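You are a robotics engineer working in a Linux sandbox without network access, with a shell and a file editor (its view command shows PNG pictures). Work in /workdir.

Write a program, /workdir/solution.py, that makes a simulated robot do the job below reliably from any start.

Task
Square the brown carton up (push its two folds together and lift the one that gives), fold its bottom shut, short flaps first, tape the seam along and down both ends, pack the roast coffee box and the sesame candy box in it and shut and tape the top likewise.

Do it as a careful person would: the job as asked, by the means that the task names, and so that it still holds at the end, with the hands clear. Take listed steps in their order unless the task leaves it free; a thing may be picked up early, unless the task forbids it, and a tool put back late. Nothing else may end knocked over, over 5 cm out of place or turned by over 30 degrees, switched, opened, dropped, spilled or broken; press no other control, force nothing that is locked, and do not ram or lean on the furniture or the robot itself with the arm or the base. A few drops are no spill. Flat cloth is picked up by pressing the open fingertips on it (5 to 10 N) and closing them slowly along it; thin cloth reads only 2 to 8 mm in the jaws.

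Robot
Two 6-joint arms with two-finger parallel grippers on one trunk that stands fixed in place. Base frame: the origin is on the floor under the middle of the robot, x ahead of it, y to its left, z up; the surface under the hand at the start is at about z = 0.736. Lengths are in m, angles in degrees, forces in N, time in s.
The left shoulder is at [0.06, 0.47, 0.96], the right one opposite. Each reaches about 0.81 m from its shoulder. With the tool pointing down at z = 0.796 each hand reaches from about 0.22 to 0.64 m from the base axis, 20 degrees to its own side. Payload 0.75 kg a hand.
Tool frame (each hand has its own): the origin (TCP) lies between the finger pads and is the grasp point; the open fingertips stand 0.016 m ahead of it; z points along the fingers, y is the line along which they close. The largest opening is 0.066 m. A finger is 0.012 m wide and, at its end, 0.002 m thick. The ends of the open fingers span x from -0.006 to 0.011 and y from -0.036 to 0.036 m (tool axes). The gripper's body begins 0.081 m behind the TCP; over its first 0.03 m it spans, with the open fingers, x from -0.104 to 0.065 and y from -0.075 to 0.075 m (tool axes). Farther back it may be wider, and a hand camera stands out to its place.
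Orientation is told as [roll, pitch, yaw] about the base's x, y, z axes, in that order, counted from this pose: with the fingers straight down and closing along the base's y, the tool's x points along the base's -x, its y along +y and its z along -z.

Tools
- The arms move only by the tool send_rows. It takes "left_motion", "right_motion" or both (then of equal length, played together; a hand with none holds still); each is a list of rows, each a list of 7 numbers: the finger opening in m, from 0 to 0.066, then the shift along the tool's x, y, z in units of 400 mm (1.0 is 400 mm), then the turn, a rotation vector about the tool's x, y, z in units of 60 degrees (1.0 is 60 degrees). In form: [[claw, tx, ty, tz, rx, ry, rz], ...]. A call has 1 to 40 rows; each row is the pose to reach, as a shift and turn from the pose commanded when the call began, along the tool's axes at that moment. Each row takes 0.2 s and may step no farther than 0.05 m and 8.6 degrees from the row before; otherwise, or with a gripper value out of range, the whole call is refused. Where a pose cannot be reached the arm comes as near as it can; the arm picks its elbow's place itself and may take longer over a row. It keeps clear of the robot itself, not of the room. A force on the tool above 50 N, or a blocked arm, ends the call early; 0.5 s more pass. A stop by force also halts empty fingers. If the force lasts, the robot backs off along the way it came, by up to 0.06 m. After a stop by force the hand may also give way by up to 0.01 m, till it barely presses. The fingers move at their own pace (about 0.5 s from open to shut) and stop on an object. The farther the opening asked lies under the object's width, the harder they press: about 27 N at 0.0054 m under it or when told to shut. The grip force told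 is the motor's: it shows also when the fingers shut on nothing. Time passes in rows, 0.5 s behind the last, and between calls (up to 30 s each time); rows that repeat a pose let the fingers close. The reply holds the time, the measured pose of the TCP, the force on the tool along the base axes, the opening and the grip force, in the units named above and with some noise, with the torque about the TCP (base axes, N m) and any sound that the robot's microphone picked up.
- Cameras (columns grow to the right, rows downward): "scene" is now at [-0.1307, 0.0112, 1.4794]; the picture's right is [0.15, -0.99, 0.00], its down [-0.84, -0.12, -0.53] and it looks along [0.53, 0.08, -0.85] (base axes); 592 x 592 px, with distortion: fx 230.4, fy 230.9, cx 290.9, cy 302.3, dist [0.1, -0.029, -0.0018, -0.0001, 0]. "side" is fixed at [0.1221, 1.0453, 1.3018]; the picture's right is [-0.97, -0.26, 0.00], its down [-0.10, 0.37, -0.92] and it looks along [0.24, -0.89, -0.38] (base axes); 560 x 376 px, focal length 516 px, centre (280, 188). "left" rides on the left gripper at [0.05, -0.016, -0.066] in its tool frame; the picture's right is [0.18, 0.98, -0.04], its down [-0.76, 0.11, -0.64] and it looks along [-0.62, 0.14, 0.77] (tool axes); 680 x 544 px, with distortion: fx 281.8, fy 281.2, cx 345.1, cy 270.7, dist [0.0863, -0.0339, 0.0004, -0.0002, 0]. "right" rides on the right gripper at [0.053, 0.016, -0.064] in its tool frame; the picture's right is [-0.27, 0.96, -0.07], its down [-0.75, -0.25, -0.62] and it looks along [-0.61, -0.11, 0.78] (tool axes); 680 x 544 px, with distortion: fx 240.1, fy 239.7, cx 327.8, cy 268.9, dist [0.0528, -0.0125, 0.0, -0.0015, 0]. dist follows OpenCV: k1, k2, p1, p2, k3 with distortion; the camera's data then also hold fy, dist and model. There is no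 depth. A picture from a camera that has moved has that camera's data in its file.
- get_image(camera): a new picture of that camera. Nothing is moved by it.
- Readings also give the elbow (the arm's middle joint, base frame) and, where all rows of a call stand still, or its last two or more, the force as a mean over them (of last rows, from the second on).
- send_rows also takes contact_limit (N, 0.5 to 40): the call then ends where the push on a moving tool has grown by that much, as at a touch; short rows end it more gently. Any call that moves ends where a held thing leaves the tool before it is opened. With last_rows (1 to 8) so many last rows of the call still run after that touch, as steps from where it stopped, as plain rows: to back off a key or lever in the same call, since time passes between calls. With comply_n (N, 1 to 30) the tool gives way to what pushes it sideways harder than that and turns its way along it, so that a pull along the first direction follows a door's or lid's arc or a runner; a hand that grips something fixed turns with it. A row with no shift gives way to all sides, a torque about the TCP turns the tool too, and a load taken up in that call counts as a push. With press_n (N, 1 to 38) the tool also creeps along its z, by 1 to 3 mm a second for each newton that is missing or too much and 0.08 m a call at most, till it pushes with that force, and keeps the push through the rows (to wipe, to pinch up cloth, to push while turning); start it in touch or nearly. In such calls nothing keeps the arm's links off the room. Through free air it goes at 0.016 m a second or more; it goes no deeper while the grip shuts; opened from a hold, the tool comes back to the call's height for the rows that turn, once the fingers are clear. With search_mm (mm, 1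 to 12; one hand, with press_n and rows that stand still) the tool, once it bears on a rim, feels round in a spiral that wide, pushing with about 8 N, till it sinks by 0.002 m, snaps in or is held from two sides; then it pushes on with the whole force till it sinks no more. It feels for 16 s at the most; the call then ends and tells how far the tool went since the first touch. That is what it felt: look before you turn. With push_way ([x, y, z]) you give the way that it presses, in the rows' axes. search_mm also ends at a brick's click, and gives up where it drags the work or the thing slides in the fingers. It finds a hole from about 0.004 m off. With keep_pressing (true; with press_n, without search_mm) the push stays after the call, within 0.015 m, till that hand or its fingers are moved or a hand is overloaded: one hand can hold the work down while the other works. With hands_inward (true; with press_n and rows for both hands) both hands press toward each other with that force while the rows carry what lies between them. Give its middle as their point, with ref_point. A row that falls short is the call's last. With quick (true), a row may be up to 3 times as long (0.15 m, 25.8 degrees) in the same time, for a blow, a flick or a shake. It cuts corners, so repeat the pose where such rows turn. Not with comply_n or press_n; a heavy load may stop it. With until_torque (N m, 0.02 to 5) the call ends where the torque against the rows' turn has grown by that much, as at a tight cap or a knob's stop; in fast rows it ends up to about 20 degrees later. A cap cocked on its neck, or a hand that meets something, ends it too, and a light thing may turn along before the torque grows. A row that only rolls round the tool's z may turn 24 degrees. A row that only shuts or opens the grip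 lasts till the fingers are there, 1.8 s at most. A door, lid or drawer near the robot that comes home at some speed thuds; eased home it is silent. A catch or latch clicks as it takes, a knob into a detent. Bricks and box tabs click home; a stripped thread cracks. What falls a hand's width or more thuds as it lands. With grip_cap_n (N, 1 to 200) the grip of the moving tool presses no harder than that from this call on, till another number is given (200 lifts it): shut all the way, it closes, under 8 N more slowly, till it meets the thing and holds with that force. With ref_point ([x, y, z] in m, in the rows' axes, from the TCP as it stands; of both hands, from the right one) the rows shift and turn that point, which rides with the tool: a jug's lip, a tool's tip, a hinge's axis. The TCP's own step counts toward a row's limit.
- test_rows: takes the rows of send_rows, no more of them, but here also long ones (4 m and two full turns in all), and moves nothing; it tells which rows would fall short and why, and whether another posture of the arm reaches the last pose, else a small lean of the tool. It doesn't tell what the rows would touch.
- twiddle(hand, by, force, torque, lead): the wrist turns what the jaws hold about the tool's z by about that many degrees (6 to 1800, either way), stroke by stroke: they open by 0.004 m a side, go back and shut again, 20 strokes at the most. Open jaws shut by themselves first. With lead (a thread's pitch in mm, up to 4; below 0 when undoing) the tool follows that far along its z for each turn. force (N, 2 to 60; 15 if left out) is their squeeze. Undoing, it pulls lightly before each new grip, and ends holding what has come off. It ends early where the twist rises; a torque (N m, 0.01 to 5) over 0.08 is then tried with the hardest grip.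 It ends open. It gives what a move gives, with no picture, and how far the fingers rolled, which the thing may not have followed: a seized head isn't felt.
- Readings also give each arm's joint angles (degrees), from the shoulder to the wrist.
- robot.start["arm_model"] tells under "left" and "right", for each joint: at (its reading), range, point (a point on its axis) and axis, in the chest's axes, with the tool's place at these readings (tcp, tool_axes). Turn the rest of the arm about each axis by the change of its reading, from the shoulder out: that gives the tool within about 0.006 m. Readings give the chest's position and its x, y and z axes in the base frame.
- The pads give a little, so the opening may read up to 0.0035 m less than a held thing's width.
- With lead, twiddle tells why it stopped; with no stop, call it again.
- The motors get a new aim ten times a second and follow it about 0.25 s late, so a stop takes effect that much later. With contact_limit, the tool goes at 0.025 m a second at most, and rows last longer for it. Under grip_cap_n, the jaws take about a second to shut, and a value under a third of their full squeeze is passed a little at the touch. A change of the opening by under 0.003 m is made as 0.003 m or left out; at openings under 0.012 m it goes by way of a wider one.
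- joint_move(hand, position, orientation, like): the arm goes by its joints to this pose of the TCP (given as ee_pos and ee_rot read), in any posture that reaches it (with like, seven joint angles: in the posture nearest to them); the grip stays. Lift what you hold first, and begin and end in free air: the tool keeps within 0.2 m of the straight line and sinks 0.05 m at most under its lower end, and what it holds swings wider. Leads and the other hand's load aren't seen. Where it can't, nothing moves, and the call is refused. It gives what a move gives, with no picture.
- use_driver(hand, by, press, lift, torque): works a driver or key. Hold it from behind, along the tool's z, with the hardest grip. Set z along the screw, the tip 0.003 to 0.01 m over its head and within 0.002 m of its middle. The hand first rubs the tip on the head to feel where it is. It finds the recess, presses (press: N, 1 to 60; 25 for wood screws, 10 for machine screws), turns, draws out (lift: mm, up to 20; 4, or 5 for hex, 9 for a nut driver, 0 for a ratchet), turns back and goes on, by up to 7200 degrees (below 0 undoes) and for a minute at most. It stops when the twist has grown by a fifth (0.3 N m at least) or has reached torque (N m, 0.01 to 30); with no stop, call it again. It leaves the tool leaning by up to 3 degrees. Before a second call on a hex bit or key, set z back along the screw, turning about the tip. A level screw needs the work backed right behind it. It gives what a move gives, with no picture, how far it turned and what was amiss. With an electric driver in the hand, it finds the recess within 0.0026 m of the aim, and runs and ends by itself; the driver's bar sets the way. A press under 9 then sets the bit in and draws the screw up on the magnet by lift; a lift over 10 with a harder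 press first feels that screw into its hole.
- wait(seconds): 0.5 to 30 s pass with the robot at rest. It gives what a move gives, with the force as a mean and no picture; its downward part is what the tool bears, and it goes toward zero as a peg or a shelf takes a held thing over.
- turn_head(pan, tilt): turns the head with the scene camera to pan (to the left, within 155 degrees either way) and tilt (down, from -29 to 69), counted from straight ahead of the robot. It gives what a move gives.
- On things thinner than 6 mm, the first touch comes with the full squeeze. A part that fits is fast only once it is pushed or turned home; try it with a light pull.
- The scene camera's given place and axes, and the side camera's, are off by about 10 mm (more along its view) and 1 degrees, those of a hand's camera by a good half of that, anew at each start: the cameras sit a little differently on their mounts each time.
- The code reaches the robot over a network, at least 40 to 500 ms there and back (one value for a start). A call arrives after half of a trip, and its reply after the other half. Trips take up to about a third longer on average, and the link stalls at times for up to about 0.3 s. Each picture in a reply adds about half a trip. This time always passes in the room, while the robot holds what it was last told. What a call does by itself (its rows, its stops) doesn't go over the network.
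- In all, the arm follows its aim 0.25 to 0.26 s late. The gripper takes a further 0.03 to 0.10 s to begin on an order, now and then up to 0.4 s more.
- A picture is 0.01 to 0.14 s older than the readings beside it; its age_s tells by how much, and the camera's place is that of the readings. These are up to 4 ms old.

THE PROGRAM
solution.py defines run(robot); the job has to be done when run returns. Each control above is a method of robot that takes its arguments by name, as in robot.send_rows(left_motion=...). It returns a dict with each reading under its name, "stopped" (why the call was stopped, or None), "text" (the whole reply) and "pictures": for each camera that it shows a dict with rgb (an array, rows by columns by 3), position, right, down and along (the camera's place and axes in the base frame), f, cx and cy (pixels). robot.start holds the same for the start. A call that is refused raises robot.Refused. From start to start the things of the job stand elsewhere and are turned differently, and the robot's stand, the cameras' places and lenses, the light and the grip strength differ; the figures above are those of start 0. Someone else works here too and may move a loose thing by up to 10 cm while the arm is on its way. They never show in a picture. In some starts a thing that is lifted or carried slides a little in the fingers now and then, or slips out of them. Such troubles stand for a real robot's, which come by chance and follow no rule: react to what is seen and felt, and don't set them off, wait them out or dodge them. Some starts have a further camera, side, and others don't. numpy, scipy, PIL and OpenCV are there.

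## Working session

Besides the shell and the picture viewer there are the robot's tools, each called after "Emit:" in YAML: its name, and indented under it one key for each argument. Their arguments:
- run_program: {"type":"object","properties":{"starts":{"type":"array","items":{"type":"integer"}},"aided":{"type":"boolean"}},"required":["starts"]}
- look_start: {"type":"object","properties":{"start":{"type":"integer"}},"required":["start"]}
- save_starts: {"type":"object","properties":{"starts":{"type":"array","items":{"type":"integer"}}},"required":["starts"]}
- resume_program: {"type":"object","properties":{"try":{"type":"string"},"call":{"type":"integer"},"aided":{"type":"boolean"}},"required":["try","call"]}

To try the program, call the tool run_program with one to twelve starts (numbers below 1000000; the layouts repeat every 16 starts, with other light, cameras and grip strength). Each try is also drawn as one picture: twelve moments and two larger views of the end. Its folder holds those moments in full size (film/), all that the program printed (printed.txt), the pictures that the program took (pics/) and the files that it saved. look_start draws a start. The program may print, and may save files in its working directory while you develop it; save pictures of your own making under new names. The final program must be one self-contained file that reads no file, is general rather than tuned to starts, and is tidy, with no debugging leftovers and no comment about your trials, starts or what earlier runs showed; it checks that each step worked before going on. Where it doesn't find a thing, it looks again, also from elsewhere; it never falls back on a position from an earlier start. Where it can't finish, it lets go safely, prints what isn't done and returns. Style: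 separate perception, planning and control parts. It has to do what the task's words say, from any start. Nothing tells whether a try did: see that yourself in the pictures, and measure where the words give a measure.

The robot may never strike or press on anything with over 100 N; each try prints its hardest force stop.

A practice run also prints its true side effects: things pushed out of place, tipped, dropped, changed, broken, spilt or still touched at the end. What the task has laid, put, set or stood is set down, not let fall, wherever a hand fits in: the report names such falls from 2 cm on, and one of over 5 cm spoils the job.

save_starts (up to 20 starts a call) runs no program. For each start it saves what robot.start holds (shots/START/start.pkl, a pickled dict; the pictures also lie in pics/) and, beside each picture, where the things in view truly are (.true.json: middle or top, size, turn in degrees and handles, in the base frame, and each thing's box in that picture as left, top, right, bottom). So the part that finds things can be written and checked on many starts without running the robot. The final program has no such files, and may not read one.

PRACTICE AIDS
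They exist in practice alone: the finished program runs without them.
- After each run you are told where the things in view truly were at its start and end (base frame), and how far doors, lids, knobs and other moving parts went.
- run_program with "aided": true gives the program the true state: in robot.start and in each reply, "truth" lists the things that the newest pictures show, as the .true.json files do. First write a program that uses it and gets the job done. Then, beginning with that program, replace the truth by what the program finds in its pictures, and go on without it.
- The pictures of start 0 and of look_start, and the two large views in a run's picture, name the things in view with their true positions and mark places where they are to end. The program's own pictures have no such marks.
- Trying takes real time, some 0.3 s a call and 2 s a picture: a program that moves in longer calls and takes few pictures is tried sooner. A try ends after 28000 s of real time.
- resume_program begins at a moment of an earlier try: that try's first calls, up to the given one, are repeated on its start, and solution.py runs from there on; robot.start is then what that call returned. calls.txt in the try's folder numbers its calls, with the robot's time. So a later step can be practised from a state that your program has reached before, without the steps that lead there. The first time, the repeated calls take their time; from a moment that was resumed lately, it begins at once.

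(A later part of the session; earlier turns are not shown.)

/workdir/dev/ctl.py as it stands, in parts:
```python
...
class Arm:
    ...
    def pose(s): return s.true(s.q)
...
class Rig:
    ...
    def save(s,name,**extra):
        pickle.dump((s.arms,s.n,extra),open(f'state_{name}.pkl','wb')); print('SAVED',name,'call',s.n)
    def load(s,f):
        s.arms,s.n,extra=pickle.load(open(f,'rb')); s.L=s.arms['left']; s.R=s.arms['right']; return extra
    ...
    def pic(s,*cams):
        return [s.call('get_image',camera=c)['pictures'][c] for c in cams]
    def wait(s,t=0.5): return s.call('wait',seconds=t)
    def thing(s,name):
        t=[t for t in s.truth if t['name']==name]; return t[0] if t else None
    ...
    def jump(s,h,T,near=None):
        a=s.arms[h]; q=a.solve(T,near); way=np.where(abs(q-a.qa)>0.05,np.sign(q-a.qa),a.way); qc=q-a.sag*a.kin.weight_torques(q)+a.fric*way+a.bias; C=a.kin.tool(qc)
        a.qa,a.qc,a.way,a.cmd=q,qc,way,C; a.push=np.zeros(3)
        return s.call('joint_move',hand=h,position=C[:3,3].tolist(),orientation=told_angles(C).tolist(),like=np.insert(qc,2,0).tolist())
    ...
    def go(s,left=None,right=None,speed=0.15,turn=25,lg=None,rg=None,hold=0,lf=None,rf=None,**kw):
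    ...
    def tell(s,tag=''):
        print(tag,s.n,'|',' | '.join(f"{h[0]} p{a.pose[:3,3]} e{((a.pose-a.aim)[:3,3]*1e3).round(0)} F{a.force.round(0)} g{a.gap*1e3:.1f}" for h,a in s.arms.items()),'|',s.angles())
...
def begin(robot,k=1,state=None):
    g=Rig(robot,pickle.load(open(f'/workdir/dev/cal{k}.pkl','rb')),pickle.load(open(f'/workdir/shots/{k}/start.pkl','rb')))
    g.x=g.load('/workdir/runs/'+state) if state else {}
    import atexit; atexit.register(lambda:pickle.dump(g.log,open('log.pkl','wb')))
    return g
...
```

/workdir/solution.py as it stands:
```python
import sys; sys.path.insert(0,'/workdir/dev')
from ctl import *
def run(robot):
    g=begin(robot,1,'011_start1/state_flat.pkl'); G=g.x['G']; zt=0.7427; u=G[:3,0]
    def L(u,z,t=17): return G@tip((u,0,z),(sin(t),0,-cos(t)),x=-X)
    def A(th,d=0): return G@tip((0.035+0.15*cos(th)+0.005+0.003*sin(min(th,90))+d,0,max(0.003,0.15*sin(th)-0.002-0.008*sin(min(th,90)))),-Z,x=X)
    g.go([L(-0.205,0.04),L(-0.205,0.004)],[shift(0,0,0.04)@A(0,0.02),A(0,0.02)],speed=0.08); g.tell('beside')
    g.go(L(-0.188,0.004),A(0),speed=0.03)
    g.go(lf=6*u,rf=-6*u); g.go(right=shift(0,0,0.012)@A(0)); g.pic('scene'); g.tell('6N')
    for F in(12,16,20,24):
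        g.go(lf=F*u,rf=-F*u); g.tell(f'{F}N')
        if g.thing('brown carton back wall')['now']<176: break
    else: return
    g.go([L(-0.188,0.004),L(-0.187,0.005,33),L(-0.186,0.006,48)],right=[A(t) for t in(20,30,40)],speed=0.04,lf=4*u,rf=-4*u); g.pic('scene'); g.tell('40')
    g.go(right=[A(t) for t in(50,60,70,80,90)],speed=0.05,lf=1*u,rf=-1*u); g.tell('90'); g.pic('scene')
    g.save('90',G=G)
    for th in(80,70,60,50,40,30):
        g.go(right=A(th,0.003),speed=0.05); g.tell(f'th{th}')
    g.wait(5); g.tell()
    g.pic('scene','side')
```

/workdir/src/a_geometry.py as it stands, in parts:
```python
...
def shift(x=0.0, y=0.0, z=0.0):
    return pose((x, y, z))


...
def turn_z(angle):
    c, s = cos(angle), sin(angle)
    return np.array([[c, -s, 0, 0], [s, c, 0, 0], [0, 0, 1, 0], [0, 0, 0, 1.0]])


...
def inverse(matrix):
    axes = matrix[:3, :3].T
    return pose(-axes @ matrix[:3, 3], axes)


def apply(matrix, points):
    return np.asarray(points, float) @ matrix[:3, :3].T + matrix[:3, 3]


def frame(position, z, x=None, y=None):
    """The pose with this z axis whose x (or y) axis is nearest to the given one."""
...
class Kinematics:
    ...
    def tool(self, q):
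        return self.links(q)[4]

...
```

```bash
cd /workdir && cat dev/ctl.py && cat src/a_geometry.py
```

```text
"""experimental control layer"""
import sys; sys.path.insert(0,'/workdir/src')
from a_geometry import *
import pickle
np.set_printoptions(precision=3,suppress=True,linewidth=200)
COMP=np.array([0.8,0.3,0.3,1.1,0.5,4])
class Arm:
    def __init__(s,name,start,cal):
        s.name=name; s.kin=Kinematics(start['arm_model'][name],start['chest position'])
        s.trunk=cal['trunk']; s.off=cal[name]['off']; s.camfix=cal[name]['cam']
        s.sag=np.array([0,0.16,0.22,0.8,0.4,0]); s.fric=np.array([.2,.7,.5,.1,.1,.37]); s.way=np.zeros(6)
        s.read(start); s.cmd=s.kin.tool(s.q); s.qc=s.q.copy(); s.qa=s.q.copy(); s.grip=min(0.066,start[name+'_finger_gap']); s.bias=np.zeros(6); s.push=np.zeros(3)
    def read(s,r):
        n=s.name; qr=np.delete(r[n+'_joint angles'],2); s.q=qr
        s.gap=r[n+'_finger_gap']; s.force=np.array(r[n+'_ft_force']); s.torque=np.array(r[n+'_ft_torque'])
    def true(s,q): return s.trunk@s.kin.tool(q+s.off)
    @property
    def pose(s): return s.true(s.q)
    @property
    def aim(s): return s.true(s.qa)
    def solve(s,T,near=None):
        q=s.kin.solve(inverse(s.trunk)@T,None if near is None else near+s.off)
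        if q is None: raise Failure(f'{s.name} cannot reach {T[:3,3]} z={T[:3,2]}')
        return q-s.off
class Rig:
    def __init__(s,robot,cal,start=None):
        s.robot=robot; s.arms={h:Arm(h,start or robot.start,cal) for h in HANDS}; s.L=s.arms['left']; s.R=s.arms['right']; s.log=[]; s.n=0; s.truth=robot.start.get('truth')
    def save(s,name,**extra):
        pickle.dump((s.arms,s.n,extra),open(f'state_{name}.pkl','wb')); print('SAVED',name,'call',s.n)
    def load(s,f):
        s.arms,s.n,extra=pickle.load(open(f,'rb')); s.L=s.arms['left']; s.R=s.arms['right']; return extra
    def call(s,name,**kw):
        r=getattr(s.robot,name)(**kw); s.n+=1; s.truth=r.get('truth')
        if 'left_ee_pos' in r:
            for a in s.arms.values(): a.read(r); s.log.append((s.n,a.name,a.qc.copy(),a.qa.copy(),a.q.copy(),a.way.copy(),a.force,a.torque))
            ex={k:v for k,v in r.items() if not k.startswith(('stopped in','left_','right_','chest','head','left joints','right joints')) and k not in('stops so far','text','time_s','truth','pictures') and v}
            if ex: print('  !',s.n,ex)
        return r
    def pic(s,*cams):
        return [s.call('get_image',camera=c)['pictures'][c] for c in cams]
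    def wait(s,t=0.5): return s.call('wait',seconds=t)
    def thing(s,name):
        t=[t for t in s.truth if t['name']==name]; return t[0] if t else None
    def angles(s): return ' '.join(f"{''.join(w[0] for w in t['name'].split()[2:])}={t['now']:.0f}" for t in sorted(s.truth,key=lambda t:t['name']) if 'now' in t)
    def jump(s,h,T,near=None):
        a=s.arms[h]; q=a.solve(T,near); way=np.where(abs(q-a.qa)>0.05,np.sign(q-a.qa),a.way); qc=q-a.sag*a.kin.weight_torques(q)+a.fric*way+a.bias; C=a.kin.tool(qc)
        a.qa,a.qc,a.way,a.cmd=q,qc,way,C; a.push=np.zeros(3)
        return s.call('joint_move',hand=h,position=C[:3,3].tolist(),orientation=told_angles(C).tolist(),like=np.insert(qc,2,0).tolist())
    def play(s,paths,**kw):
        """paths: hand -> list of (pose, grip), one per row"""
        n=max(len(p) for p in paths.values()); plan={}
        for h,p in paths.items():
            a=s.arms[h]; p=list(p)+[p[-1]]*(n-len(p)); q=a.qa; way=a.way; out=[]
            for T,g,F in p:
                q2=a.solve(T,q); way=np.clip(way+(q2-q)/0.15,-1,1); q=q2
                a.push=F; out.append((q,q-a.sag*a.kin.weight_torques(q)+a.fric*way+a.bias+COMP*(a.kin.jacobian(q)[:3].T@F),way,g))
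            plan[h]=out
        for i in range(0,n,40):
            rows={}
            for h,out in plan.items():
                a=s.arms[h]; inv=inverse(a.cmd); R=[]
                for q,qc,way,g in out[i:i+40]:
                    C=a.kin.tool(qc); d=inv@C
                    R.append([float(g)]+(d[:3,3]/0.4).tolist()+(Rotation.from_matrix(d[:3,:3]).as_rotvec(degrees=True)/60).tolist())
                rows[h+'_motion']=R; a.qa,a.qc,a.way,a.cmd,a.grip=q,qc,way,C,g
            r=s.call('send_rows',**rows,**kw)
            if r['stopped']:
                for h in HANDS:
                    a=s.arms[h]; a.qa=a.q.copy(); a.qc=a.q.copy(); a.cmd=read_pose(r[h+'_ee_pos'],r[h+'_ee_rot']); a.push=np.zeros(3)
                return r
        return r
    def seg(s,A,B,speed=0.15,turn=25):
        return max(1,int(np.ceil(max(norm(B[:3,3]-A[:3,3])/(speed*0.2),norm(rotation_between(A,B))/(turn*0.2))-1e-6)))
    def go(s,left=None,right=None,speed=0.15,turn=25,lg=None,rg=None,hold=0,lf=None,rf=None,**kw):
        W={h:(w if isinstance(w,list) else [w]) for h,w in(('left',left),('right',right)) if w is not None}
        G={'left':lg,'right':rg}; F={'left':lf,'right':rf}
        for h in HANDS:
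            if (G[h] is not None or F[h] is not None) and h not in W: W[h]=[s.arms[h].aim]
        n=max(len(w) for w in W.values()); W={h:[s.arms[h].aim]+w+[w[-1]]*(n-len(w)) for h,w in W.items()}; P={h:[] for h in W}
        for i in range(n):
            k=max(s.seg(w[i],w[i+1],speed,turn) for w in W.values())
            for h,w in W.items(): P[h]+=[(blend(w[i],w[i+1],(j+1)/k),s.arms[h].grip if G[h] is None else G[h]) for j in range(k)]
        for h in P:
            f0=getattr(s.arms[h],'push',np.zeros(3)); f1=f0 if F[h] is None else np.array(F[h],float); m=max(1,int(norm(f1-f0)/3)); P[h]+=[P[h][-1]]*(m-len(P[h]))
            P[h]=[(T,g,f0+(f1-f0)*min(1,(i+1)/m)) for i,(T,g) in enumerate(P[h])]
        return s.play({h:p+[p[-1]]*hold for h,p in P.items()},**kw)
    def tell(s,tag=''):
        print(tag,s.n,'|',' | '.join(f"{h[0]} p{a.pose[:3,3]} e{((a.pose-a.aim)[:3,3]*1e3).round(0)} F{a.force.round(0)} g{a.gap*1e3:.1f}" for h,a in s.arms.items()),'|',s.angles())
def tip(p,z,x=None,y=None): return frame(p,z,x,y)@shift(0,0,-0.016)

def begin(robot,k=1,state=None):
    g=Rig(robot,pickle.load(open(f'/workdir/dev/cal{k}.pkl','rb')),pickle.load(open(f'/workdir/shots/{k}/start.pkl','rb')))
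    g.x=g.load('/workdir/runs/'+state) if state else {}
    import atexit; atexit.register(lambda:pickle.dump(g.log,open('log.pkl','wb')))
    return g
def brief(t): return t and (t['centre'],t['yaw'],t.get('tilt'))
import cv2
import numpy as np
from scipy.ndimage import map_coordinates
from scipy.optimize import least_squares
from scipy.spatial.transform import Rotation

# ----------------------------------------------------------------------------
# Geometry: poses are 4x4 matrices, lengths in metres, angles in degrees
# ----------------------------------------------------------------------------

X, Y, Z = np.eye(3)
HANDS = ("left", "right")
TOOL_DOWN = np.diag([-1.0, 1.0, -1.0])


def sin(angle):
    return np.sin(np.radians(angle))


def cos(angle):
    return np.cos(np.radians(angle))


def atan2(y, x):
    return np.degrees(np.arctan2(y, x))


def acos(value):
    return np.degrees(np.arccos(np.clip(value, -1.0, 1.0)))


def wrap(angle, period=360.0):
    return (angle + period / 2) % period - period / 2


def norm(vector):
    return np.linalg.norm(vector, axis=-1)


def unit(vector):
    vector = np.asarray(vector, float)
    return vector / np.maximum(norm(vector)[..., None], 1e-12)


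def pose(position=(0, 0, 0), axes=np.eye(3)):
    matrix = np.eye(4)
    matrix[:3, :3] = axes
    matrix[:3, 3] = position
    return matrix


def shift(x=0.0, y=0.0, z=0.0):
    return pose((x, y, z))


def turn_x(angle):
    c, s = cos(angle), sin(angle)
    return np.array([[1, 0, 0, 0], [0, c, -s, 0], [0, s, c, 0], [0, 0, 0, 1.0]])


def turn_y(angle):
    c, s = cos(angle), sin(angle)
    return np.array([[c, 0, s, 0], [0, 1, 0, 0], [-s, 0, c, 0], [0, 0, 0, 1.0]])


def turn_z(angle):
    c, s = cos(angle), sin(angle)
    return np.array([[c, -s, 0, 0], [s, c, 0, 0], [0, 0, 1, 0], [0, 0, 0, 1.0]])


def twist(values):
    """The pose of a shift (first three values) and a rotation vector (last three)."""
    return pose(values[:3], cv2.Rodrigues(np.radians(np.asarray(values[3:6], float)))[0])


def inverse(matrix):
    axes = matrix[:3, :3].T
    return pose(-axes @ matrix[:3, 3], axes)


def apply(matrix, points):
    return np.asarray(points, float) @ matrix[:3, :3].T + matrix[:3, 3]


def frame(position, z, x=None, y=None):
    """The pose with this z axis whose x (or y) axis is nearest to the given one."""
    z = unit(z)
    if x is None:
        x = unit(np.cross(y, z))
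    y = unit(np.cross(z, x))
    return pose(position, np.c_[np.cross(y, z), y, z])


def rotation_between(a, b):
    """The rotation vector, in world axes, that turns pose a into pose b."""
    return Rotation.from_matrix(b[:3, :3] @ a[:3, :3].T).as_rotvec(degrees=True)


def blend(a, b, share):
    axes = twist(np.r_[0, 0, 0, rotation_between(a, b) * share])[:3, :3] @ a[:3, :3]
    return pose(a[:3, 3] + share * (b[:3, 3] - a[:3, 3]), axes)


def heading(matrix):
    return atan2(matrix[1, 0], matrix[0, 0])


def read_pose(position, angles):
    return pose(position, Rotation.from_euler("xyz", angles, degrees=True).as_matrix() @ TOOL_DOWN)


def told_angles(matrix):
    return Rotation.from_matrix(matrix[:3, :3] @ TOOL_DOWN).as_euler("xyz", degrees=True)


class Failure(Exception):
    """A step of the job could not be done."""


# ----------------------------------------------------------------------------
# Arm model
# ----------------------------------------------------------------------------

class Kinematics:
    """Six-joint arm with a spherical wrist, with the link lengths that the robot tells."""

    FLANGE = pose(axes=[[0, 0, 1], [0, 1, 0], [-1, 0, 0]])

    def __init__(self, model, chest):
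        points = np.array(model["point"])
        self.sign = np.sign(model["axis"][0][2])
        self.shoulder = points[1] + np.round(chest, 3)
        self.limits = np.delete(np.array(model["range"]), 2, axis=0)
        upper = points[3] - points[1]
        self.upper = norm(upper)
        self.crank = atan2(upper @ np.cross(model["axis"][1], Z), upper[2]) - model["at"][1]
        self.fore = norm(points[5] - points[3])
        self.hand = norm(model["tcp"] - points[5])

    def links(self, q):
        """Frames at the shoulder, the elbow, the wrist (before and after its bend) and the tool."""
        shoulder = pose(self.shoulder) @ turn_z(self.sign * q[0]) @ turn_y(q[1] + self.crank - 90)
        elbow = shoulder @ shift(self.upper) @ turn_y(q[2] - self.crank)
        wrist = elbow @ shift(self.fore) @ turn_x(self.sign * q[3])
        bent = wrist @ turn_y(q[4])
        return shoulder, elbow, wrist, bent, bent @ shift(self.hand) @ turn_x(self.sign * q[5]) @ self.FLANGE

    def tool(self, q):
        return self.links(q)[4]

    def solve(self, tool, near=None):
        """Joint angles within their ranges for a tool pose, or None."""
        wrist = tool[:3, 3] - tool[:3, 2] * self.hand - self.shoulder
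        span = norm(wrist)
        if span > self.upper + self.fore - 0.002:
            return None
        waist = atan2(wrist[1], wrist[0])
        lift = acos((self.upper ** 2 + span ** 2 - self.fore ** 2) / (2 * self.upper * span))
        knee = acos((self.upper ** 2 + self.fore ** 2 - span ** 2) / (2 * self.upper * self.fore))
        shoulder = 90 - atan2(wrist[2], norm(wrist[:2])) - lift - self.crank
        elbow = 180 - knee + self.crank
        m = (turn_z(waist) @ turn_y(shoulder + elbow - 90)).T @ tool @ self.FLANGE.T
        roll, bend, spin = atan2(m[1, 0], -m[2, 0]), acos(m[0, 0]), atan2(m[0, 1], m[0, 2])
        options = [np.array([self.sign * waist, shoulder, elbow, wrap(self.sign * (roll + flip)),
                             bend * cos(flip), wrap(self.sign * (spin + flip))]) for flip in (0, 180)]
        if near is not None:
            q = min(options, key=lambda option: np.abs(wrap(option - near)).sum())
        else:
            q = options[0 if abs(roll) < 125 else 1]
        return q if np.all((q > self.limits[:, 0] + 1) & (q < self.limits[:, 1] - 1)) else None

    def joint_axes(self, links):
        shoulder, elbow, wrist, bent, _ = links
        axes = np.array([self.sign * Z, shoulder[:3, 1], shoulder[:3, 1],
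                         self.sign * elbow[:3, 0], wrist[:3, 1], self.sign * bent[:3, 0]])
        return axes, np.array([link[:3, 3] for link in (shoulder, shoulder, elbow, wrist, wrist, wrist)])

    def jacobian(self, q):
        links = self.links(q)
        axes, origins = self.joint_axes(links)
        return np.c_[np.cross(axes, links[4][:3, 3] - origins), axes].T

    def weight_torques(self, q):
        links = self.links(q)
        axes, origins = self.joint_axes(links)
        torques = np.zeros(6)
        for joints, mass, middle in ((2, 0.79, apply(links[0], (0.227, 0, 0))),
                                     (3, 0.73, apply(links[1], (0.187, 0, 0))),
                                     (6, 0.72, apply(links[4], (-0.008, 0, -0.1)))):
            lever = np.cross(middle - origins[:joints], -9.81 * mass * Z)
            torques[:joints] += (lever * axes[:joints]).sum(axis=1)
        return torques
```

View /workdir/start0/pics/000_scene.png

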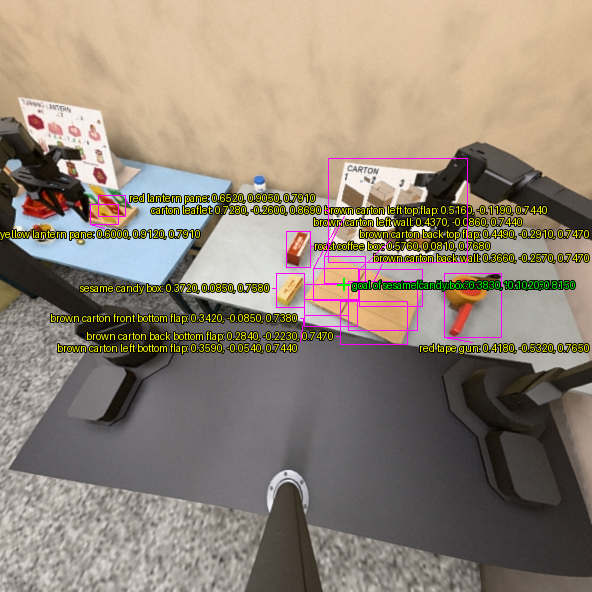

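```bash
cd /workdir && ls runs/012_start1 runs/012_start1/pics runs/012_start1/film view && cat runs/012_start1/printed.txt && cat shots/1/pics/*scene.true.json
```

```text
runs/012_start1:
calls.txt
film
film.png
log.pkl
pics
printed.txt
solution.py
state_90.pkl

runs/012_start1/film:
00_0s.png
01_5s.png
02_17s.png
03_24s.png
04_34s.png
05_34s.png
06_40s.png
07_47s.png
08_50s.png
09_56s.png
10_63s.png
11_63s.png

runs/012_start1/pics:
025_scene.json
025_scene.png
031_scene.json
031_scene.png
038_scene.json
038_scene.png
040_scene.json
040_scene.png
050_scene.json
050_scene.png
051_side.json
051_side.png

view:
a.png
r0.png
scenes.png
beside 19 | l p[0.379 0.167 0.764] e[-0.  1.  2.] F[-2.  2.  7.] g65.7 | r p[ 0.372 -0.253  0.763] e[-0.  1.  1.] F[-1.  2.  2.] g66.0 | bbf=0 btf=0 bw=178 fbf=0 ftf=0 lbf=0 ltf=0 lw=2
6N 23 | l p[0.381 0.149 0.764] e[2. 0. 2.] F[-3. 12.  4.] g65.7 | r p[ 0.373 -0.233  0.774] e[1. 1. 1.] F[ 0. -7. -3.] g66.0 | bbf=0 btf=0 bw=178 fbf=0 ftf=0 lbf=0 ltf=0 lw=2
12N 24 | l p[0.381 0.149 0.764] e[ 2. -0.  2.] F[-3. 18.  2.] g66.0 | r p[ 0.373 -0.234  0.776] e[1. 0. 2.] F[  0. -14.  -4.] g66.0 | bbf=0 btf=0 bw=178 fbf=0 ftf=0 lbf=0 ltf=0 lw=2
16N 25 | l p[0.381 0.149 0.763] e[2. 0. 1.] F[-2. 21.  3.] g66.0 | r p[ 0.374 -0.233  0.776] e[1. 1. 3.] F[ -2. -18.  -2.] g66.0 | bbf=0 btf=0 bw=178 fbf=0 ftf=0 lbf=0 ltf=0 lw=2
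20N 26 | l p[0.381 0.148 0.764] e[ 2. -0.  2.] F[-5. 27.  3.] g66.0 | r p[ 0.374 -0.233  0.776] e[1. 1. 3.] F[  1. -21.  -3.] g66.0 | bbf=0 btf=0 bw=178 fbf=0 ftf=0 lbf=0 ltf=0 lw=2
24N 27 | l p[0.381 0.148 0.764] e[ 2. -0.  2.] F[-2. 31.  2.] g66.0 | r p[ 0.373 -0.233  0.777] e[1. 1. 3.] F[ -3. -31.  -2.] g66.0 | bbf=-0 btf=-0 bw=173 fbf=0 ftf=0 lbf=-0 ltf=-0 lw=7
40 29 | l p[0.384 0.156 0.763] e[4. 2. 3.] F[1. 8. 8.] g66.0 | r p[ 0.375 -0.202  0.85 ] e[ 2. -1.  2.] F[-1. -6. -2.] g66.0 | bbf=-0 btf=-0 bw=141 fbf=0 ftf=0 lbf=-0 ltf=-0 lw=39 rbf=-0
90 30 | l p[0.384 0.156 0.763] e[5. 3. 4.] F[1. 2. 8.] g66.0 | r p[ 0.379 -0.087  0.903] e[ 4. -0.  5.] F[-5. -8.  2.] g66.0 | bbf=0 btf=0 bw=87 fbf=0 ftf=0 lbf=-0 ltf=-0 lw=93 rbf=-0
SAVED 90 call 31
th80 32 | l p[0.384 0.156 0.763] e[5. 3. 4.] F[2. 3. 7.] g66.0 | r p[ 0.377 -0.115  0.901] e[3. 1. 5.] F[5. 5. 3.] g66.0 | bbf=0 btf=0 bw=98 fbf=1 ftf=0 lbf=-0 ltf=-0 lw=82 rbf=-0
th70 33 | l p[0.384 0.156 0.763] e[5. 3. 4.] F[2. 4. 8.] g66.0 | r p[ 0.377 -0.139  0.894] e[3. 2. 4.] F[6. 4. 1.] g66.0 | bbf=0 btf=0 bw=108 fbf=1 ftf=0 lbf=-0 ltf=-0 lw=72 rbf=-0
th60 34 | l p[0.384 0.156 0.763] e[5. 3. 4.] F[2. 4. 8.] g66.0 | r p[ 0.376 -0.163  0.882] e[3. 1. 2.] F[5. 5. 0.] g66.0 | bbf=0 btf=0 bw=119 fbf=1 ftf=0 lbf=-0 ltf=-0 lw=61 rbf=-0
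th50 35 | l p[0.384 0.156 0.763] e[5. 3. 4.] F[2. 3. 8.] g66.0 | r p[ 0.374 -0.184  0.868] e[1. 2. 2.] F[ 4.  4. -1.] g66.0 | bbf=0 btf=0 bw=129 fbf=1 ftf=0 lbf=-0 ltf=-0 lw=51 rbf=-0
th40 36 | l p[0.384 0.156 0.763] e[5. 3. 4.] F[1. 2. 7.] g66.0 | r p[ 0.373 -0.201  0.85 ] e[-0.  3.  2.] F[ 4.  5. -2.] g66.0 | bbf=0 btf=0 bw=139 fbf=1 ftf=0 lbf=-0 ltf=0 lw=41 rbf=-0
th30 37 | l p[0.384 0.156 0.763] e[5. 3. 4.] F[2. 2. 6.] g66.0 | r p[ 0.373 -0.216  0.829] e[0. 3. 1.] F[1. 2. 1.] g66.0 | bbf=0 btf=0 bw=147 fbf=1 ftf=0 lbf=-0 ltf=0 lw=33 rbf=-0
 38 | l p[0.385 0.156 0.763] e[5. 3. 4.] F[0. 2. 7.] g66.0 | r p[ 0.373 -0.216  0.829] e[0. 3. 1.] F[1. 2. 2.] g66.0 | bbf=0 btf=0 bw=147 fbf=1 ftf=0 lbf=0 ltf=0 lw=33 rbf=-0
{"time_s": 0.0, "things": [{"name": "brown carton", "centre": [0.355, -0.009, 0.745], "size": [0.22, 0.101, 0.004], "yaw": -109.0, "tilt": 0, "foot_top_z": [0.743, 0.746]}, {"name": "roast coffee box", "centre": [0.574, 0.076, 0.774], "size": [0.124, 0.054, 0.062], "yaw": 138.0, "tilt": 0, "foot_top_z": [0.743, 0.805], "box": [271, 226, 304, 261]}, {"name": "brown carton inside", "top": [0.313, 0.005, 0.821], "size": [0.208, 0.138], "yaw": -109.0}, {"name": "sesame candy box", "centre": [0.395, 0.201, 0.764], "size": [0.114, 0.052, 0.041], "yaw": 95.0, "tilt": 0, "foot_top_z": [0.743, 0.784], "box": [233, 272, 269, 293]}, {"name": "brown carton back wall", "centre": [0.307, -0.152, 0.754], "moves": "turns", "axis": [-0.95, 0.32, 0.0], "pivot": [0.272, -0.256, 0.752], "now": 178.0, "shut_open": [90.0, 0.0], "box": [319, 284, 389, 325]}, {"name": "brown carton back top flap", "centre": [0.392, -0.18, 0.754], "handles": [[0.42, -0.189, 0.754]], "moves": "turns", "axis": [0.32, 0.95, 0.0], "pivot": [0.355, -0.168, 0.754], "now": 0.0, "shut_open": [90.0, 0.0], "box":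 [327, 268, 391, 298]}, {"name": "brown carton back bottom flap", "centre": [0.223, -0.123, 0.754], "handles": [[0.184, -0.148, 0.754]], "moves": "turns", "axis": [-0.32, -0.95, 0.0], "pivot": [0.259, -0.135, 0.754], "now": 0.0, "shut_open": [90.0, 0.0], "box": [313, 308, 384, 329]}, {"name": "brown carton front top flap", "centre": [0.439, -0.038, 0.745], "handles": [[0.467, -0.047, 0.745]], "moves": "turns", "axis": [-0.32, -0.95, 0.0], "pivot": [0.403, -0.025, 0.745], "now": 0.0, "shut_open": [90.0, 0.0], "box": [298, 261, 332, 284]}, {"name": "brown carton left wall", "centre": [0.366, 0.024, 0.751], "moves": "turns", "axis": [-0.95, 0.32, 0.0], "pivot": [0.342, -0.047, 0.752], "now": 2.0, "shut_open": [90.0, 0.0], "box": [278, 276, 326, 306]}, {"name": "brown carton front bottom flap", "centre": [0.271, 0.019, 0.745], "handles": [[0.254, 0.062, 0.745]], "moves": "turns", "axis": [0.32, 0.95, 0.0], "pivot": [0.307, 0.007, 0.745], "now": 0.0, "shut_open": [90.0, 0.0], "box": [269, 309, 319, 329]}, {"name": "brown carton left top flap", "centre": [0.447, -0.003, 0.751], "handles": [[0.475, -0.013, 0.751]], "moves": "turns", "axis": [0.32, 0.95, -0.03], "pivot": [0.41, 0.009, 0.751], "now": 0.0, "shut_open": [90.0, 0.0], "box": [288, 261, 331, 284]}, {"name": "brown carton left bottom flap", "centre": [0.286, 0.051, 0.751], "handles": [[0.25, 0.038, 0.752]], "moves": "turns", "axis": [-0.32, -0.95, 0.03], "pivot": [0.322, 0.039, 0.751], "now": 0.0, "shut_open": [90.0, 0.0], "box": [270, 297, 319, 325]}, {"name": "red tape gun", "centre": [0.488, -0.407, 0.772], "size": [0.307, 0.125, 0.058], "yaw": 14.0, "tilt": 0, "foot_top_z": [0.743, 0.801], "handles": [[0.401, -0.446, 0.772]], "box": [394, 222, 449, 292]}]}
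```

View /workdir/runs/012_start1/film.png

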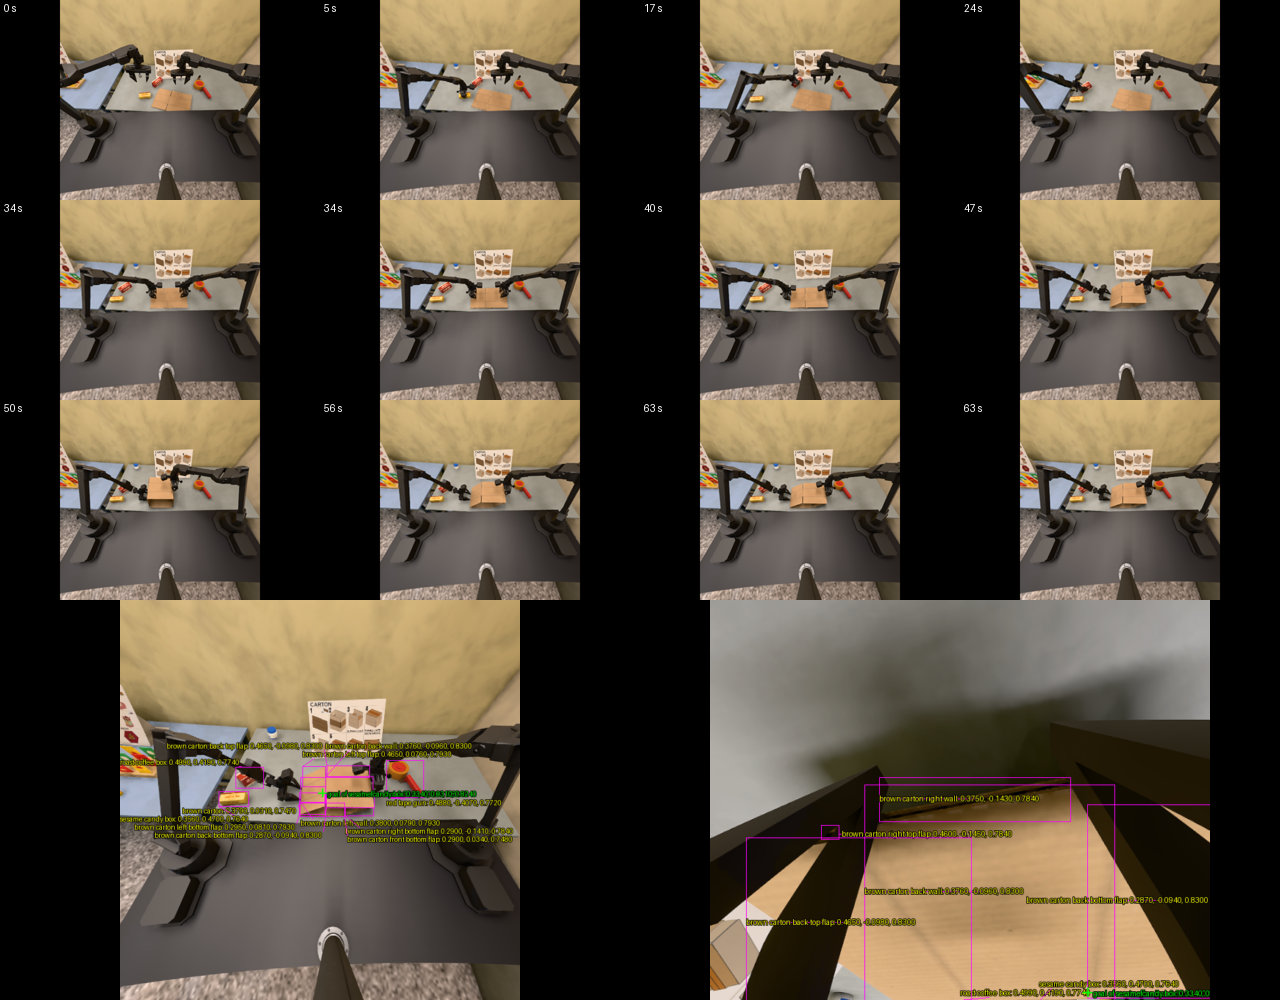

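```bash
cd /workdir && ls runs/002_start0/pics runs/003_start0/pics | grep png | tr '\n' ' '; cat dev/mont.py dev/cam.py; cat runs/003_start0/solution.py; sed -n 1,40p runs/011_start1/solution.py
```

```text
000_left.png 000_right.png 000_scene.png 000_side.png 004_right.png 005_scene.png 007_right.png 008_scene.png 010_right.png 011_scene.png 013_right.png 014_scene.png 016_right.png 017_scene.png 000_left.png 000_right.png 000_scene.png 000_side.png 002_right.png 004_right.png 007_right.png 009_right.png 011_right.png 014_right.png 016_right.png #!/usr/bin/env python3
"""mont.py out cols width files... (suffix :r = rotate 180, :x0,y0,x1,y1 = crop)"""
import sys,cv2,numpy as np,os
out,cols,w=sys.argv[1],int(sys.argv[2]),int(sys.argv[3]); T=[]
crop=os.environ.get('CROP')
for f in sys.argv[4:]:
    parts=f.split(':'); im=cv2.imread(parts[0])
    if crop and len(parts)==1: parts.append(crop)
    for o in parts[1:]:
        if o=='r': im=im[::-1,::-1]
        elif o: x0,y0,x1,y1=map(int,o.split(',')); im=im[y0:y1,x0:x1]
    s=w/im.shape[1]; im=cv2.resize(im,(w,int(im.shape[0]*s)),interpolation=cv2.INTER_CUBIC if s>1 else cv2.INTER_AREA)
    cv2.putText(im,os.path.basename(parts[0])[:-4],(3,14),0,0.5,(0,0,255),1); T.append(im)
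h=max(t.shape[0] for t in T); T=[np.pad(t,((0,h-t.shape[0]),(0,0),(0,0))) for t in T]
while len(T)%cols: T.append(T[0]*0)
cv2.imwrite(out,np.vstack([np.hstack(T[i:i+cols]) for i in range(0,len(T),cols)]))
import json,cv2,numpy as np
def load(f):
    f=f.replace('.png','').replace('.json','')
    p=json.load(open(f+'.json')); p={k:(np.array(v) if isinstance(v,list) else v) for k,v in p.items()}
    p['rgb']=cv2.imread(f+'.png')[:,:,::-1].copy(); return p
def axes(p):
    R=np.c_[p['right'],p['down'],p['along']]; u,_,v=np.linalg.svd(R); return u@v
def proj(p,P):
    c=(np.asarray(P,float)-p['position'])@axes(p); z=np.maximum(c[...,2],1e-4)
    x,y=c[...,0]/z,c[...,1]/z
    k1,k2,p1,p2,k3=p.get('dist',np.zeros(5)); r=np.minimum(x*x+y*y,3.2); g=1+r*(k1+r*(k2+r*k3))
    xd=x*g+2*p1*x*y+p2*(r+2*x*x); yd=y*g+p1*(r+2*y*y)+2*p2*x*y
    return np.stack([p['f']*xd+p['cx'],p.get('fy',p['f'])*yd+p['cy']],-1)
def ray(p,uv):
    K=np.array([[p['f'],0,p['cx']],[0,p.get('fy',p['f']),p['cy']],[0,0,1]])
    n=cv2.undistortPoints(np.asarray(uv,float).reshape(-1,1,2),K,np.asarray(p.get('dist',np.zeros(5)),float))[:,0]
    d=np.c_[n,np.ones(len(n))]@axes(p).T; return d/np.linalg.norm(d,axis=1)[:,None]
def onplane(p,uv,z):
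    d=ray(p,uv); return p['position']+d*((z-p['position'][2])/d[:,2])[:,None]
def rectify(p,o,ex,ey,w,h,res):
    a,b=np.meshgrid((np.arange(w)-w/2)*res,-(np.arange(h)-h/2)*res)
    uv=proj(p,np.array(o)+a[...,None]*ex+b[...,None]*ey).astype(np.float32)
    return cv2.remap(p['rgb'],uv[...,0],uv[...,1],cv2.INTER_CUBIC)
import sys; sys.path.insert(0,'/workdir/dev')
from kin import *
def run(robot):
    s=robot.start; pic=s['pictures']['right']
    Rt=rpy2R(s['right_ee_rot']); pt=np.array(s['right_ee_pos'])
    cp=Rt.T@(pic['position']-pt)
    def look(cam,target,xdir,tiltv=0.3):
        v=unit([-tiltv,-0.1,1])
        F=frame(np.array(target)-cam,x=np.array(xdir,float)); G=frame(v,x=X)
        R=F@G.T; p=np.array(cam)-R@cp
        try: r=robot.joint_move(hand='right',position=list(p),orientation=list(R2rpy(R)),like=q7(ik('right',p,R)))
        except Exception as e: print('refused',e); return
        r=robot.get_image(camera='right')
        g=[t for t in r['truth'] if 'gun' in t['name']]
        print(p.round(3),g)
        return g[0] if g else None
    g=look(np.array([0.42,-0.53,1.0]),[0.42,-0.53,0.7],-X)
    g=look(np.array([0.50,-0.56,0.95]),[0.5,-0.56,0.7],-X)
    n=np.array(g['centre'])+Rz(g['yaw'])@[0.14,-0.0,0]
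    look(n+[0,0,0.13],n,-X)
    look(n+[-0.03,0,0.13],n+[-0.03,0,0],-X)
    look(n+[-0.06,-0.08,0.10],n,[-1,-1,0],0.45)
    look(n+[0.0,-0.10,0.10],n,[0,-1,0],0.45)
    look(n+[0.04,-0.07,0.12],n,[0.3,-1,0],0.45)
import sys; sys.path.insert(0,'/workdir/dev')
from ctl import *
def run(robot):
    g=begin(robot,1); zt=0.7427
    C=shift(0.3551,-0.0093,zt)@turn_z(-108.6)@shift(0.075)   # flat centre, x toward right fold
    G=shift(0.38,-0.04,zt)@turn_z(-90)
    # boxes aside
    for name,to in(('sesame candy box',(0.36,0.47)),('roast coffee box',(0.5,0.42))):
        t=[t for t in robot.start['truth'] if t['name']==name][0]; d=turn_z(t['yaw'])[:3,0]; d*=np.sign(d@(np.array(t['centre'])-g.L.kin.shoulder))
        T=frame(t['centre']+Z*0.006,d*(0.8 if 'coff' in name else 0)-Z,x=-d); up=shift(0,0,0.07)
        g.jump('left',T@shift(0,0,-0.08)); g.go(T,speed=0.08); g.go(lg=t['size'][1]-0.006,hold=4); g.tell('grip')
        U=shift(*to)@shift(*-T[:2,3])@T
        g.go([shift(-0.02,0.02,0.07)@T,up@U,U]); g.go(lg=0.066,hold=2); g.go(U@shift(0,0,-0.08))
    def press(C,h,z):
        s=1 if h=='right' else -1
        return C@tip((s*0.12,0,z),(-s*0.35,0,-1),x=s*X)
    g.jump('left',press(C,'left',0.1)); g.jump('right',press(C,'right',0.08))
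    g.go(press(C,'left',0.009),press(C,'right',0.013),speed=0.08)
    g.go([press(blend(C,G,t),'left',0.009) for t in(.3,.6,1)],[press(blend(C,G,t),'right',0.013) for t in(.3,.6,1)],speed=0.05)
    g.go(press(G,'left',0.04),press(G,'right',0.04)); g.pic('scene'); t=g.thing('brown carton'); print(brief(t))
    G=shift(*t['centre'][:2],zt)@turn_z(t['yaw'])@shift(0.075); u=G[:3,0]
    g.save('flat',G=G)
    def L(u,z): return G@tip((u,0,z),(sin(48),0,-cos(48)),x=-X)
    def A(th,d=0): return G@tip((0.035+0.15*cos(th)+0.007+0.003*sin(min(th,90))+d,0,max(0.003,0.15*sin(th)-0.002-0.008*sin(min(th,90)))),-Z,x=X)
    g.go([L(-0.205,0.04),L(-0.205,0.007)],[shift(0,0,0.04)@A(0,0.02),A(0,0.02)],speed=0.08); g.tell('beside')
    g.go(L(-0.188,0.007),A(0),speed=0.03)
    g.go(lf=6*u,rf=-6*u); g.go(right=shift(0,0,0.012)@A(0)); g.pic('scene'); g.tell('6N')
    for F in(12,16,20,24):
        g.go(lf=F*u,rf=-F*u); g.tell(f'{F}N')
        if g.thing('brown carton back wall')['now']<176: break
    g.go(right=[A(t) for t in(20,30,40)],speed=0.04,lf=4*u,rf=-4*u); g.pic('scene'); g.tell('40')
    g.go(right=[A(t) for t in(50,60,70,80,90)],speed=0.05,lf=1*u,rf=-1*u); g.tell('90'); g.pic('scene')
    g.save('90',G=G)
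    for th in(80,70,60,50,40,30):
        g.go(right=A(th,0.003),speed=0.05); g.tell(f'th{th}')
    g.wait(5); g.tell()
    g.pic('scene','side')
```

```bash
cd /workdir && python3 dev/mont.py view/a.png 2 680 runs/003_start0/pics/{002,007,011,014}_right.png
```

```text
(no output)
```

View /workdir/view/a.png

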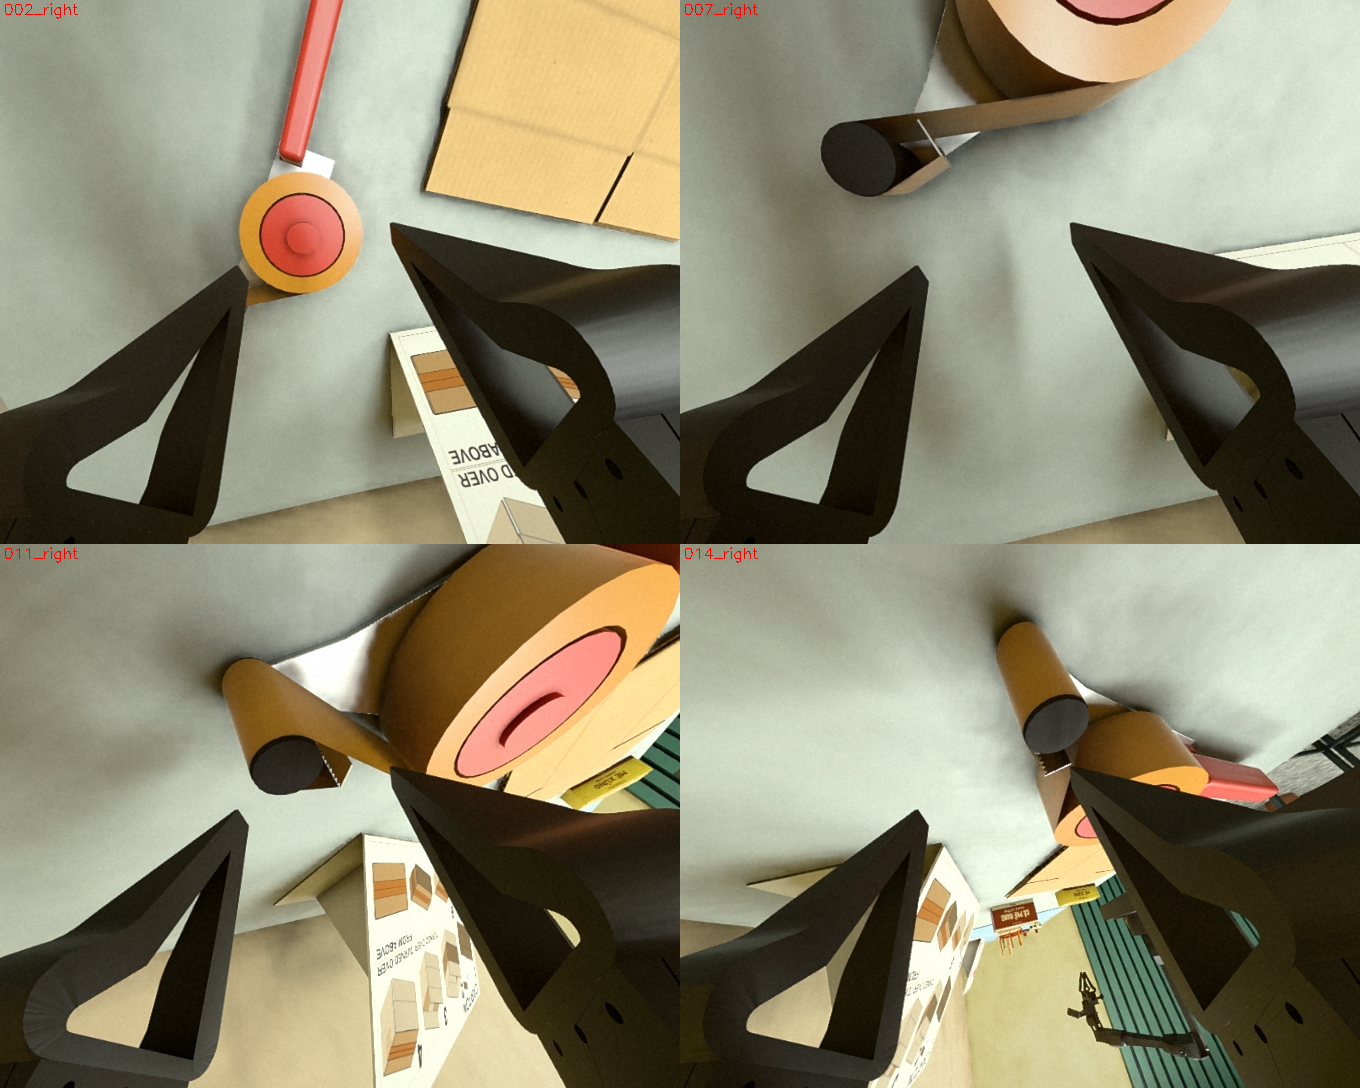

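```bash
cd /workdir && cat dev/mkcal.py; cat >> dev/ctl.py <<'EOF'
def campose(p):
    R=np.c_[p['right'],p['down'],p['along']]; u,_,v=np.linalg.svd(R); return pose(p['position'],u@v)
def shot(g,h,name):
    """picture with true camera pose saved"""
    p=g.pic(h)[0]; a=g.arms[h]; M=inverse(a.kin.tool(a.q))@campose(p); T=a.pose@M@a.camfix; a.mount=M@a.camfix
    p=dict(p,position=T[:3,3],right=T[:3,0],down=T[:3,1],along=T[:3,2],tool=a.pose,truth=g.truth)
    pickle.dump(p,open(f'shot_{name}.pkl','wb')); cv2.imwrite(f'shot_{name}.png',p['rgb'][:,:,::-1]); return p
def look(g,h,cam,target,up,name=None,v=(-0.3,0,1)):
    a=g.arms[h]; R=frame((0,0,0),np.array(target)-cam,x=np.array(up,float))@frame((0,0,0),v,x=X).T
    T=shift(*cam)@R@shift(-0.052,0.016 if h=='left' else -0.016,0.065); g.jump(h,T)
    if name: return shot(g,h,name)
def scene(g,name,cam='scene'):
    p=g.pic(cam)[0]; pickle.dump(dict(p,truth=g.truth),open(f'shot_{name}.pkl','wb')); cv2.imwrite(f'shot_{name}.png',p['rgb'][:,:,::-1]); return p
EOF
cat > solution.py <<'EOF'
import sys; sys.path.insert(0,'/workdir/dev')
from ctl import *
def run(robot):
    g=begin(robot,1,'011_start1/state_flat.pkl'); G=g.x['G']; zt=0.7427
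    g.jump('left',frame((0.35,0.25,0.95),-Z,x=(-1,1,0)))
    t=[t for t in pickle.load(open('/workdir/shots/1/start.pkl','rb')).get('truth',[]) if 'gun' in t['name']]
    g.pic('scene'); t=g.thing('red tape gun'); print(t)
    N=shift(*t['centre'][:2],zt)@turn_z(t['yaw'])
    look(g,'right',apply(N,(-0.06,-0.018,0.22)),apply(N,(-0.06,-0.018,0)),-N[:3,0],'g1')
    look(g,'right',apply(N,(0.08,-0.03,0.2)),apply(N,(0.11,-0.03,0)),-N[:3,0],'g2')
    look(g,'right',apply(N,(0.13,-0.03,0.17)),apply(N,(0.16,-0.03,0)),-N[:3,0],'g3')
    look(g,'right',apply(N,(-0.05,0.13,0.12)),apply(N,(-0.05,0.0,0.0)),N[:3,1],'g4')
    look(g,'right',apply(N,(0.0,-0.16,0.12)),apply(N,(0.0,-0.02,0.0)),-N[:3,1],'g5')
    g.jump('right',N@frame((-0.1,-0.018,0.2),-Z,x=-X))
    g.save('gun',G=G,N=N)
    T=N@frame((-0.06,-0.018,0.024),-Z,x=-X)
    g.go([shift(0,0,0.08)@T,T]); g.tell('at'); g.go(rg=0,hold=4); g.tell('shut'); shot(g,'right','h0'); print(g.thing('red tape gun'))
    g.go(right=shift(0,0,0.1)@T,speed=0.05); g.tell('up'); shot(g,'right','h1'); print(g.thing('red tape gun'),g.R.torque)
    g.wait(3);  shot(g,'right','h2'); print(g.thing('red tape gun')); scene(g,'s')
EOF
sed -i 's/g.go(\[shift(0,0,0.08)@T,T\])/g.go(right=[shift(0,0,0.08)@T,T])/' solution.py
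```

```text
from calstudy import *
sys.path.insert(0,'/workdir/src'); import a_geometry as G
for d,k in(('../runs/004_start1',1),('../runs/004_start13',13)):
  s,log=pickle.load(open(d+'/cal.pkl','rb')); x,sd,o,Rc=pickle.load(open(d+'/ba.pkl','rb'))
  K={h:G.Kinematics(s['arm_model'][h],s['chest position']) for h in G.HANDS}; dat=[]; M={}
  for h in G.HANDS:
    p0=s['pictures'][h]; M[h]=G.inverse(G.read_pose(s[h+'_ee_pos'],s[h+'_ee_rot']))@G.pose(p0['position'],axes(p0)); print(vars(K[h]).__repr__()[-140:])
  for l,xx,ss in zip(log,x,sd):
    h=l['h']; p=l['r']['pictures'][h]; q=K[h].solve(G.pose(p['position'],axes(p))@G.inverse(M[h]),l['qc']); m=moved(p,xx)
    dat.append((h,q,G.pose(m['position'],axes(m)),0.12*D/max(ss[3:].max(),0.12*D)))
  def cal(v): return dict(trunk=G.shift(0,0,.96)@G.twist(np.r_[v[:3]*1e-3,v[3:6]])@G.shift(0,0,-.96),**{h:dict(off=u[:6],cam=M[h]@G.twist(np.r_[u[6:9]*1e-3,u[9:]])) for h,u in(('left',v[6:18]),('right',v[18:30]))})
  def res(v):
    c=cal(v); out=[]
    for h,q,T,w in dat:
        C=c['trunk']@K[h].tool(q+c[h]['off'])@c[h]['cam']; out+=list(w*(C-T)[:3,3]*1e3)+list(w*5*G.rotation_between(C,T))
    return np.r_[out,v*np.r_[[.02]*6,([.05]*6+[.02]*3+[.15]*3)*2]]
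  r=least_squares(res,np.zeros(30),loss='soft_l1'); print(r.x.round(2),r.fun.std())
  pickle.dump(cal(r.x),open(f'cal{k}.pkl','wb'))
```

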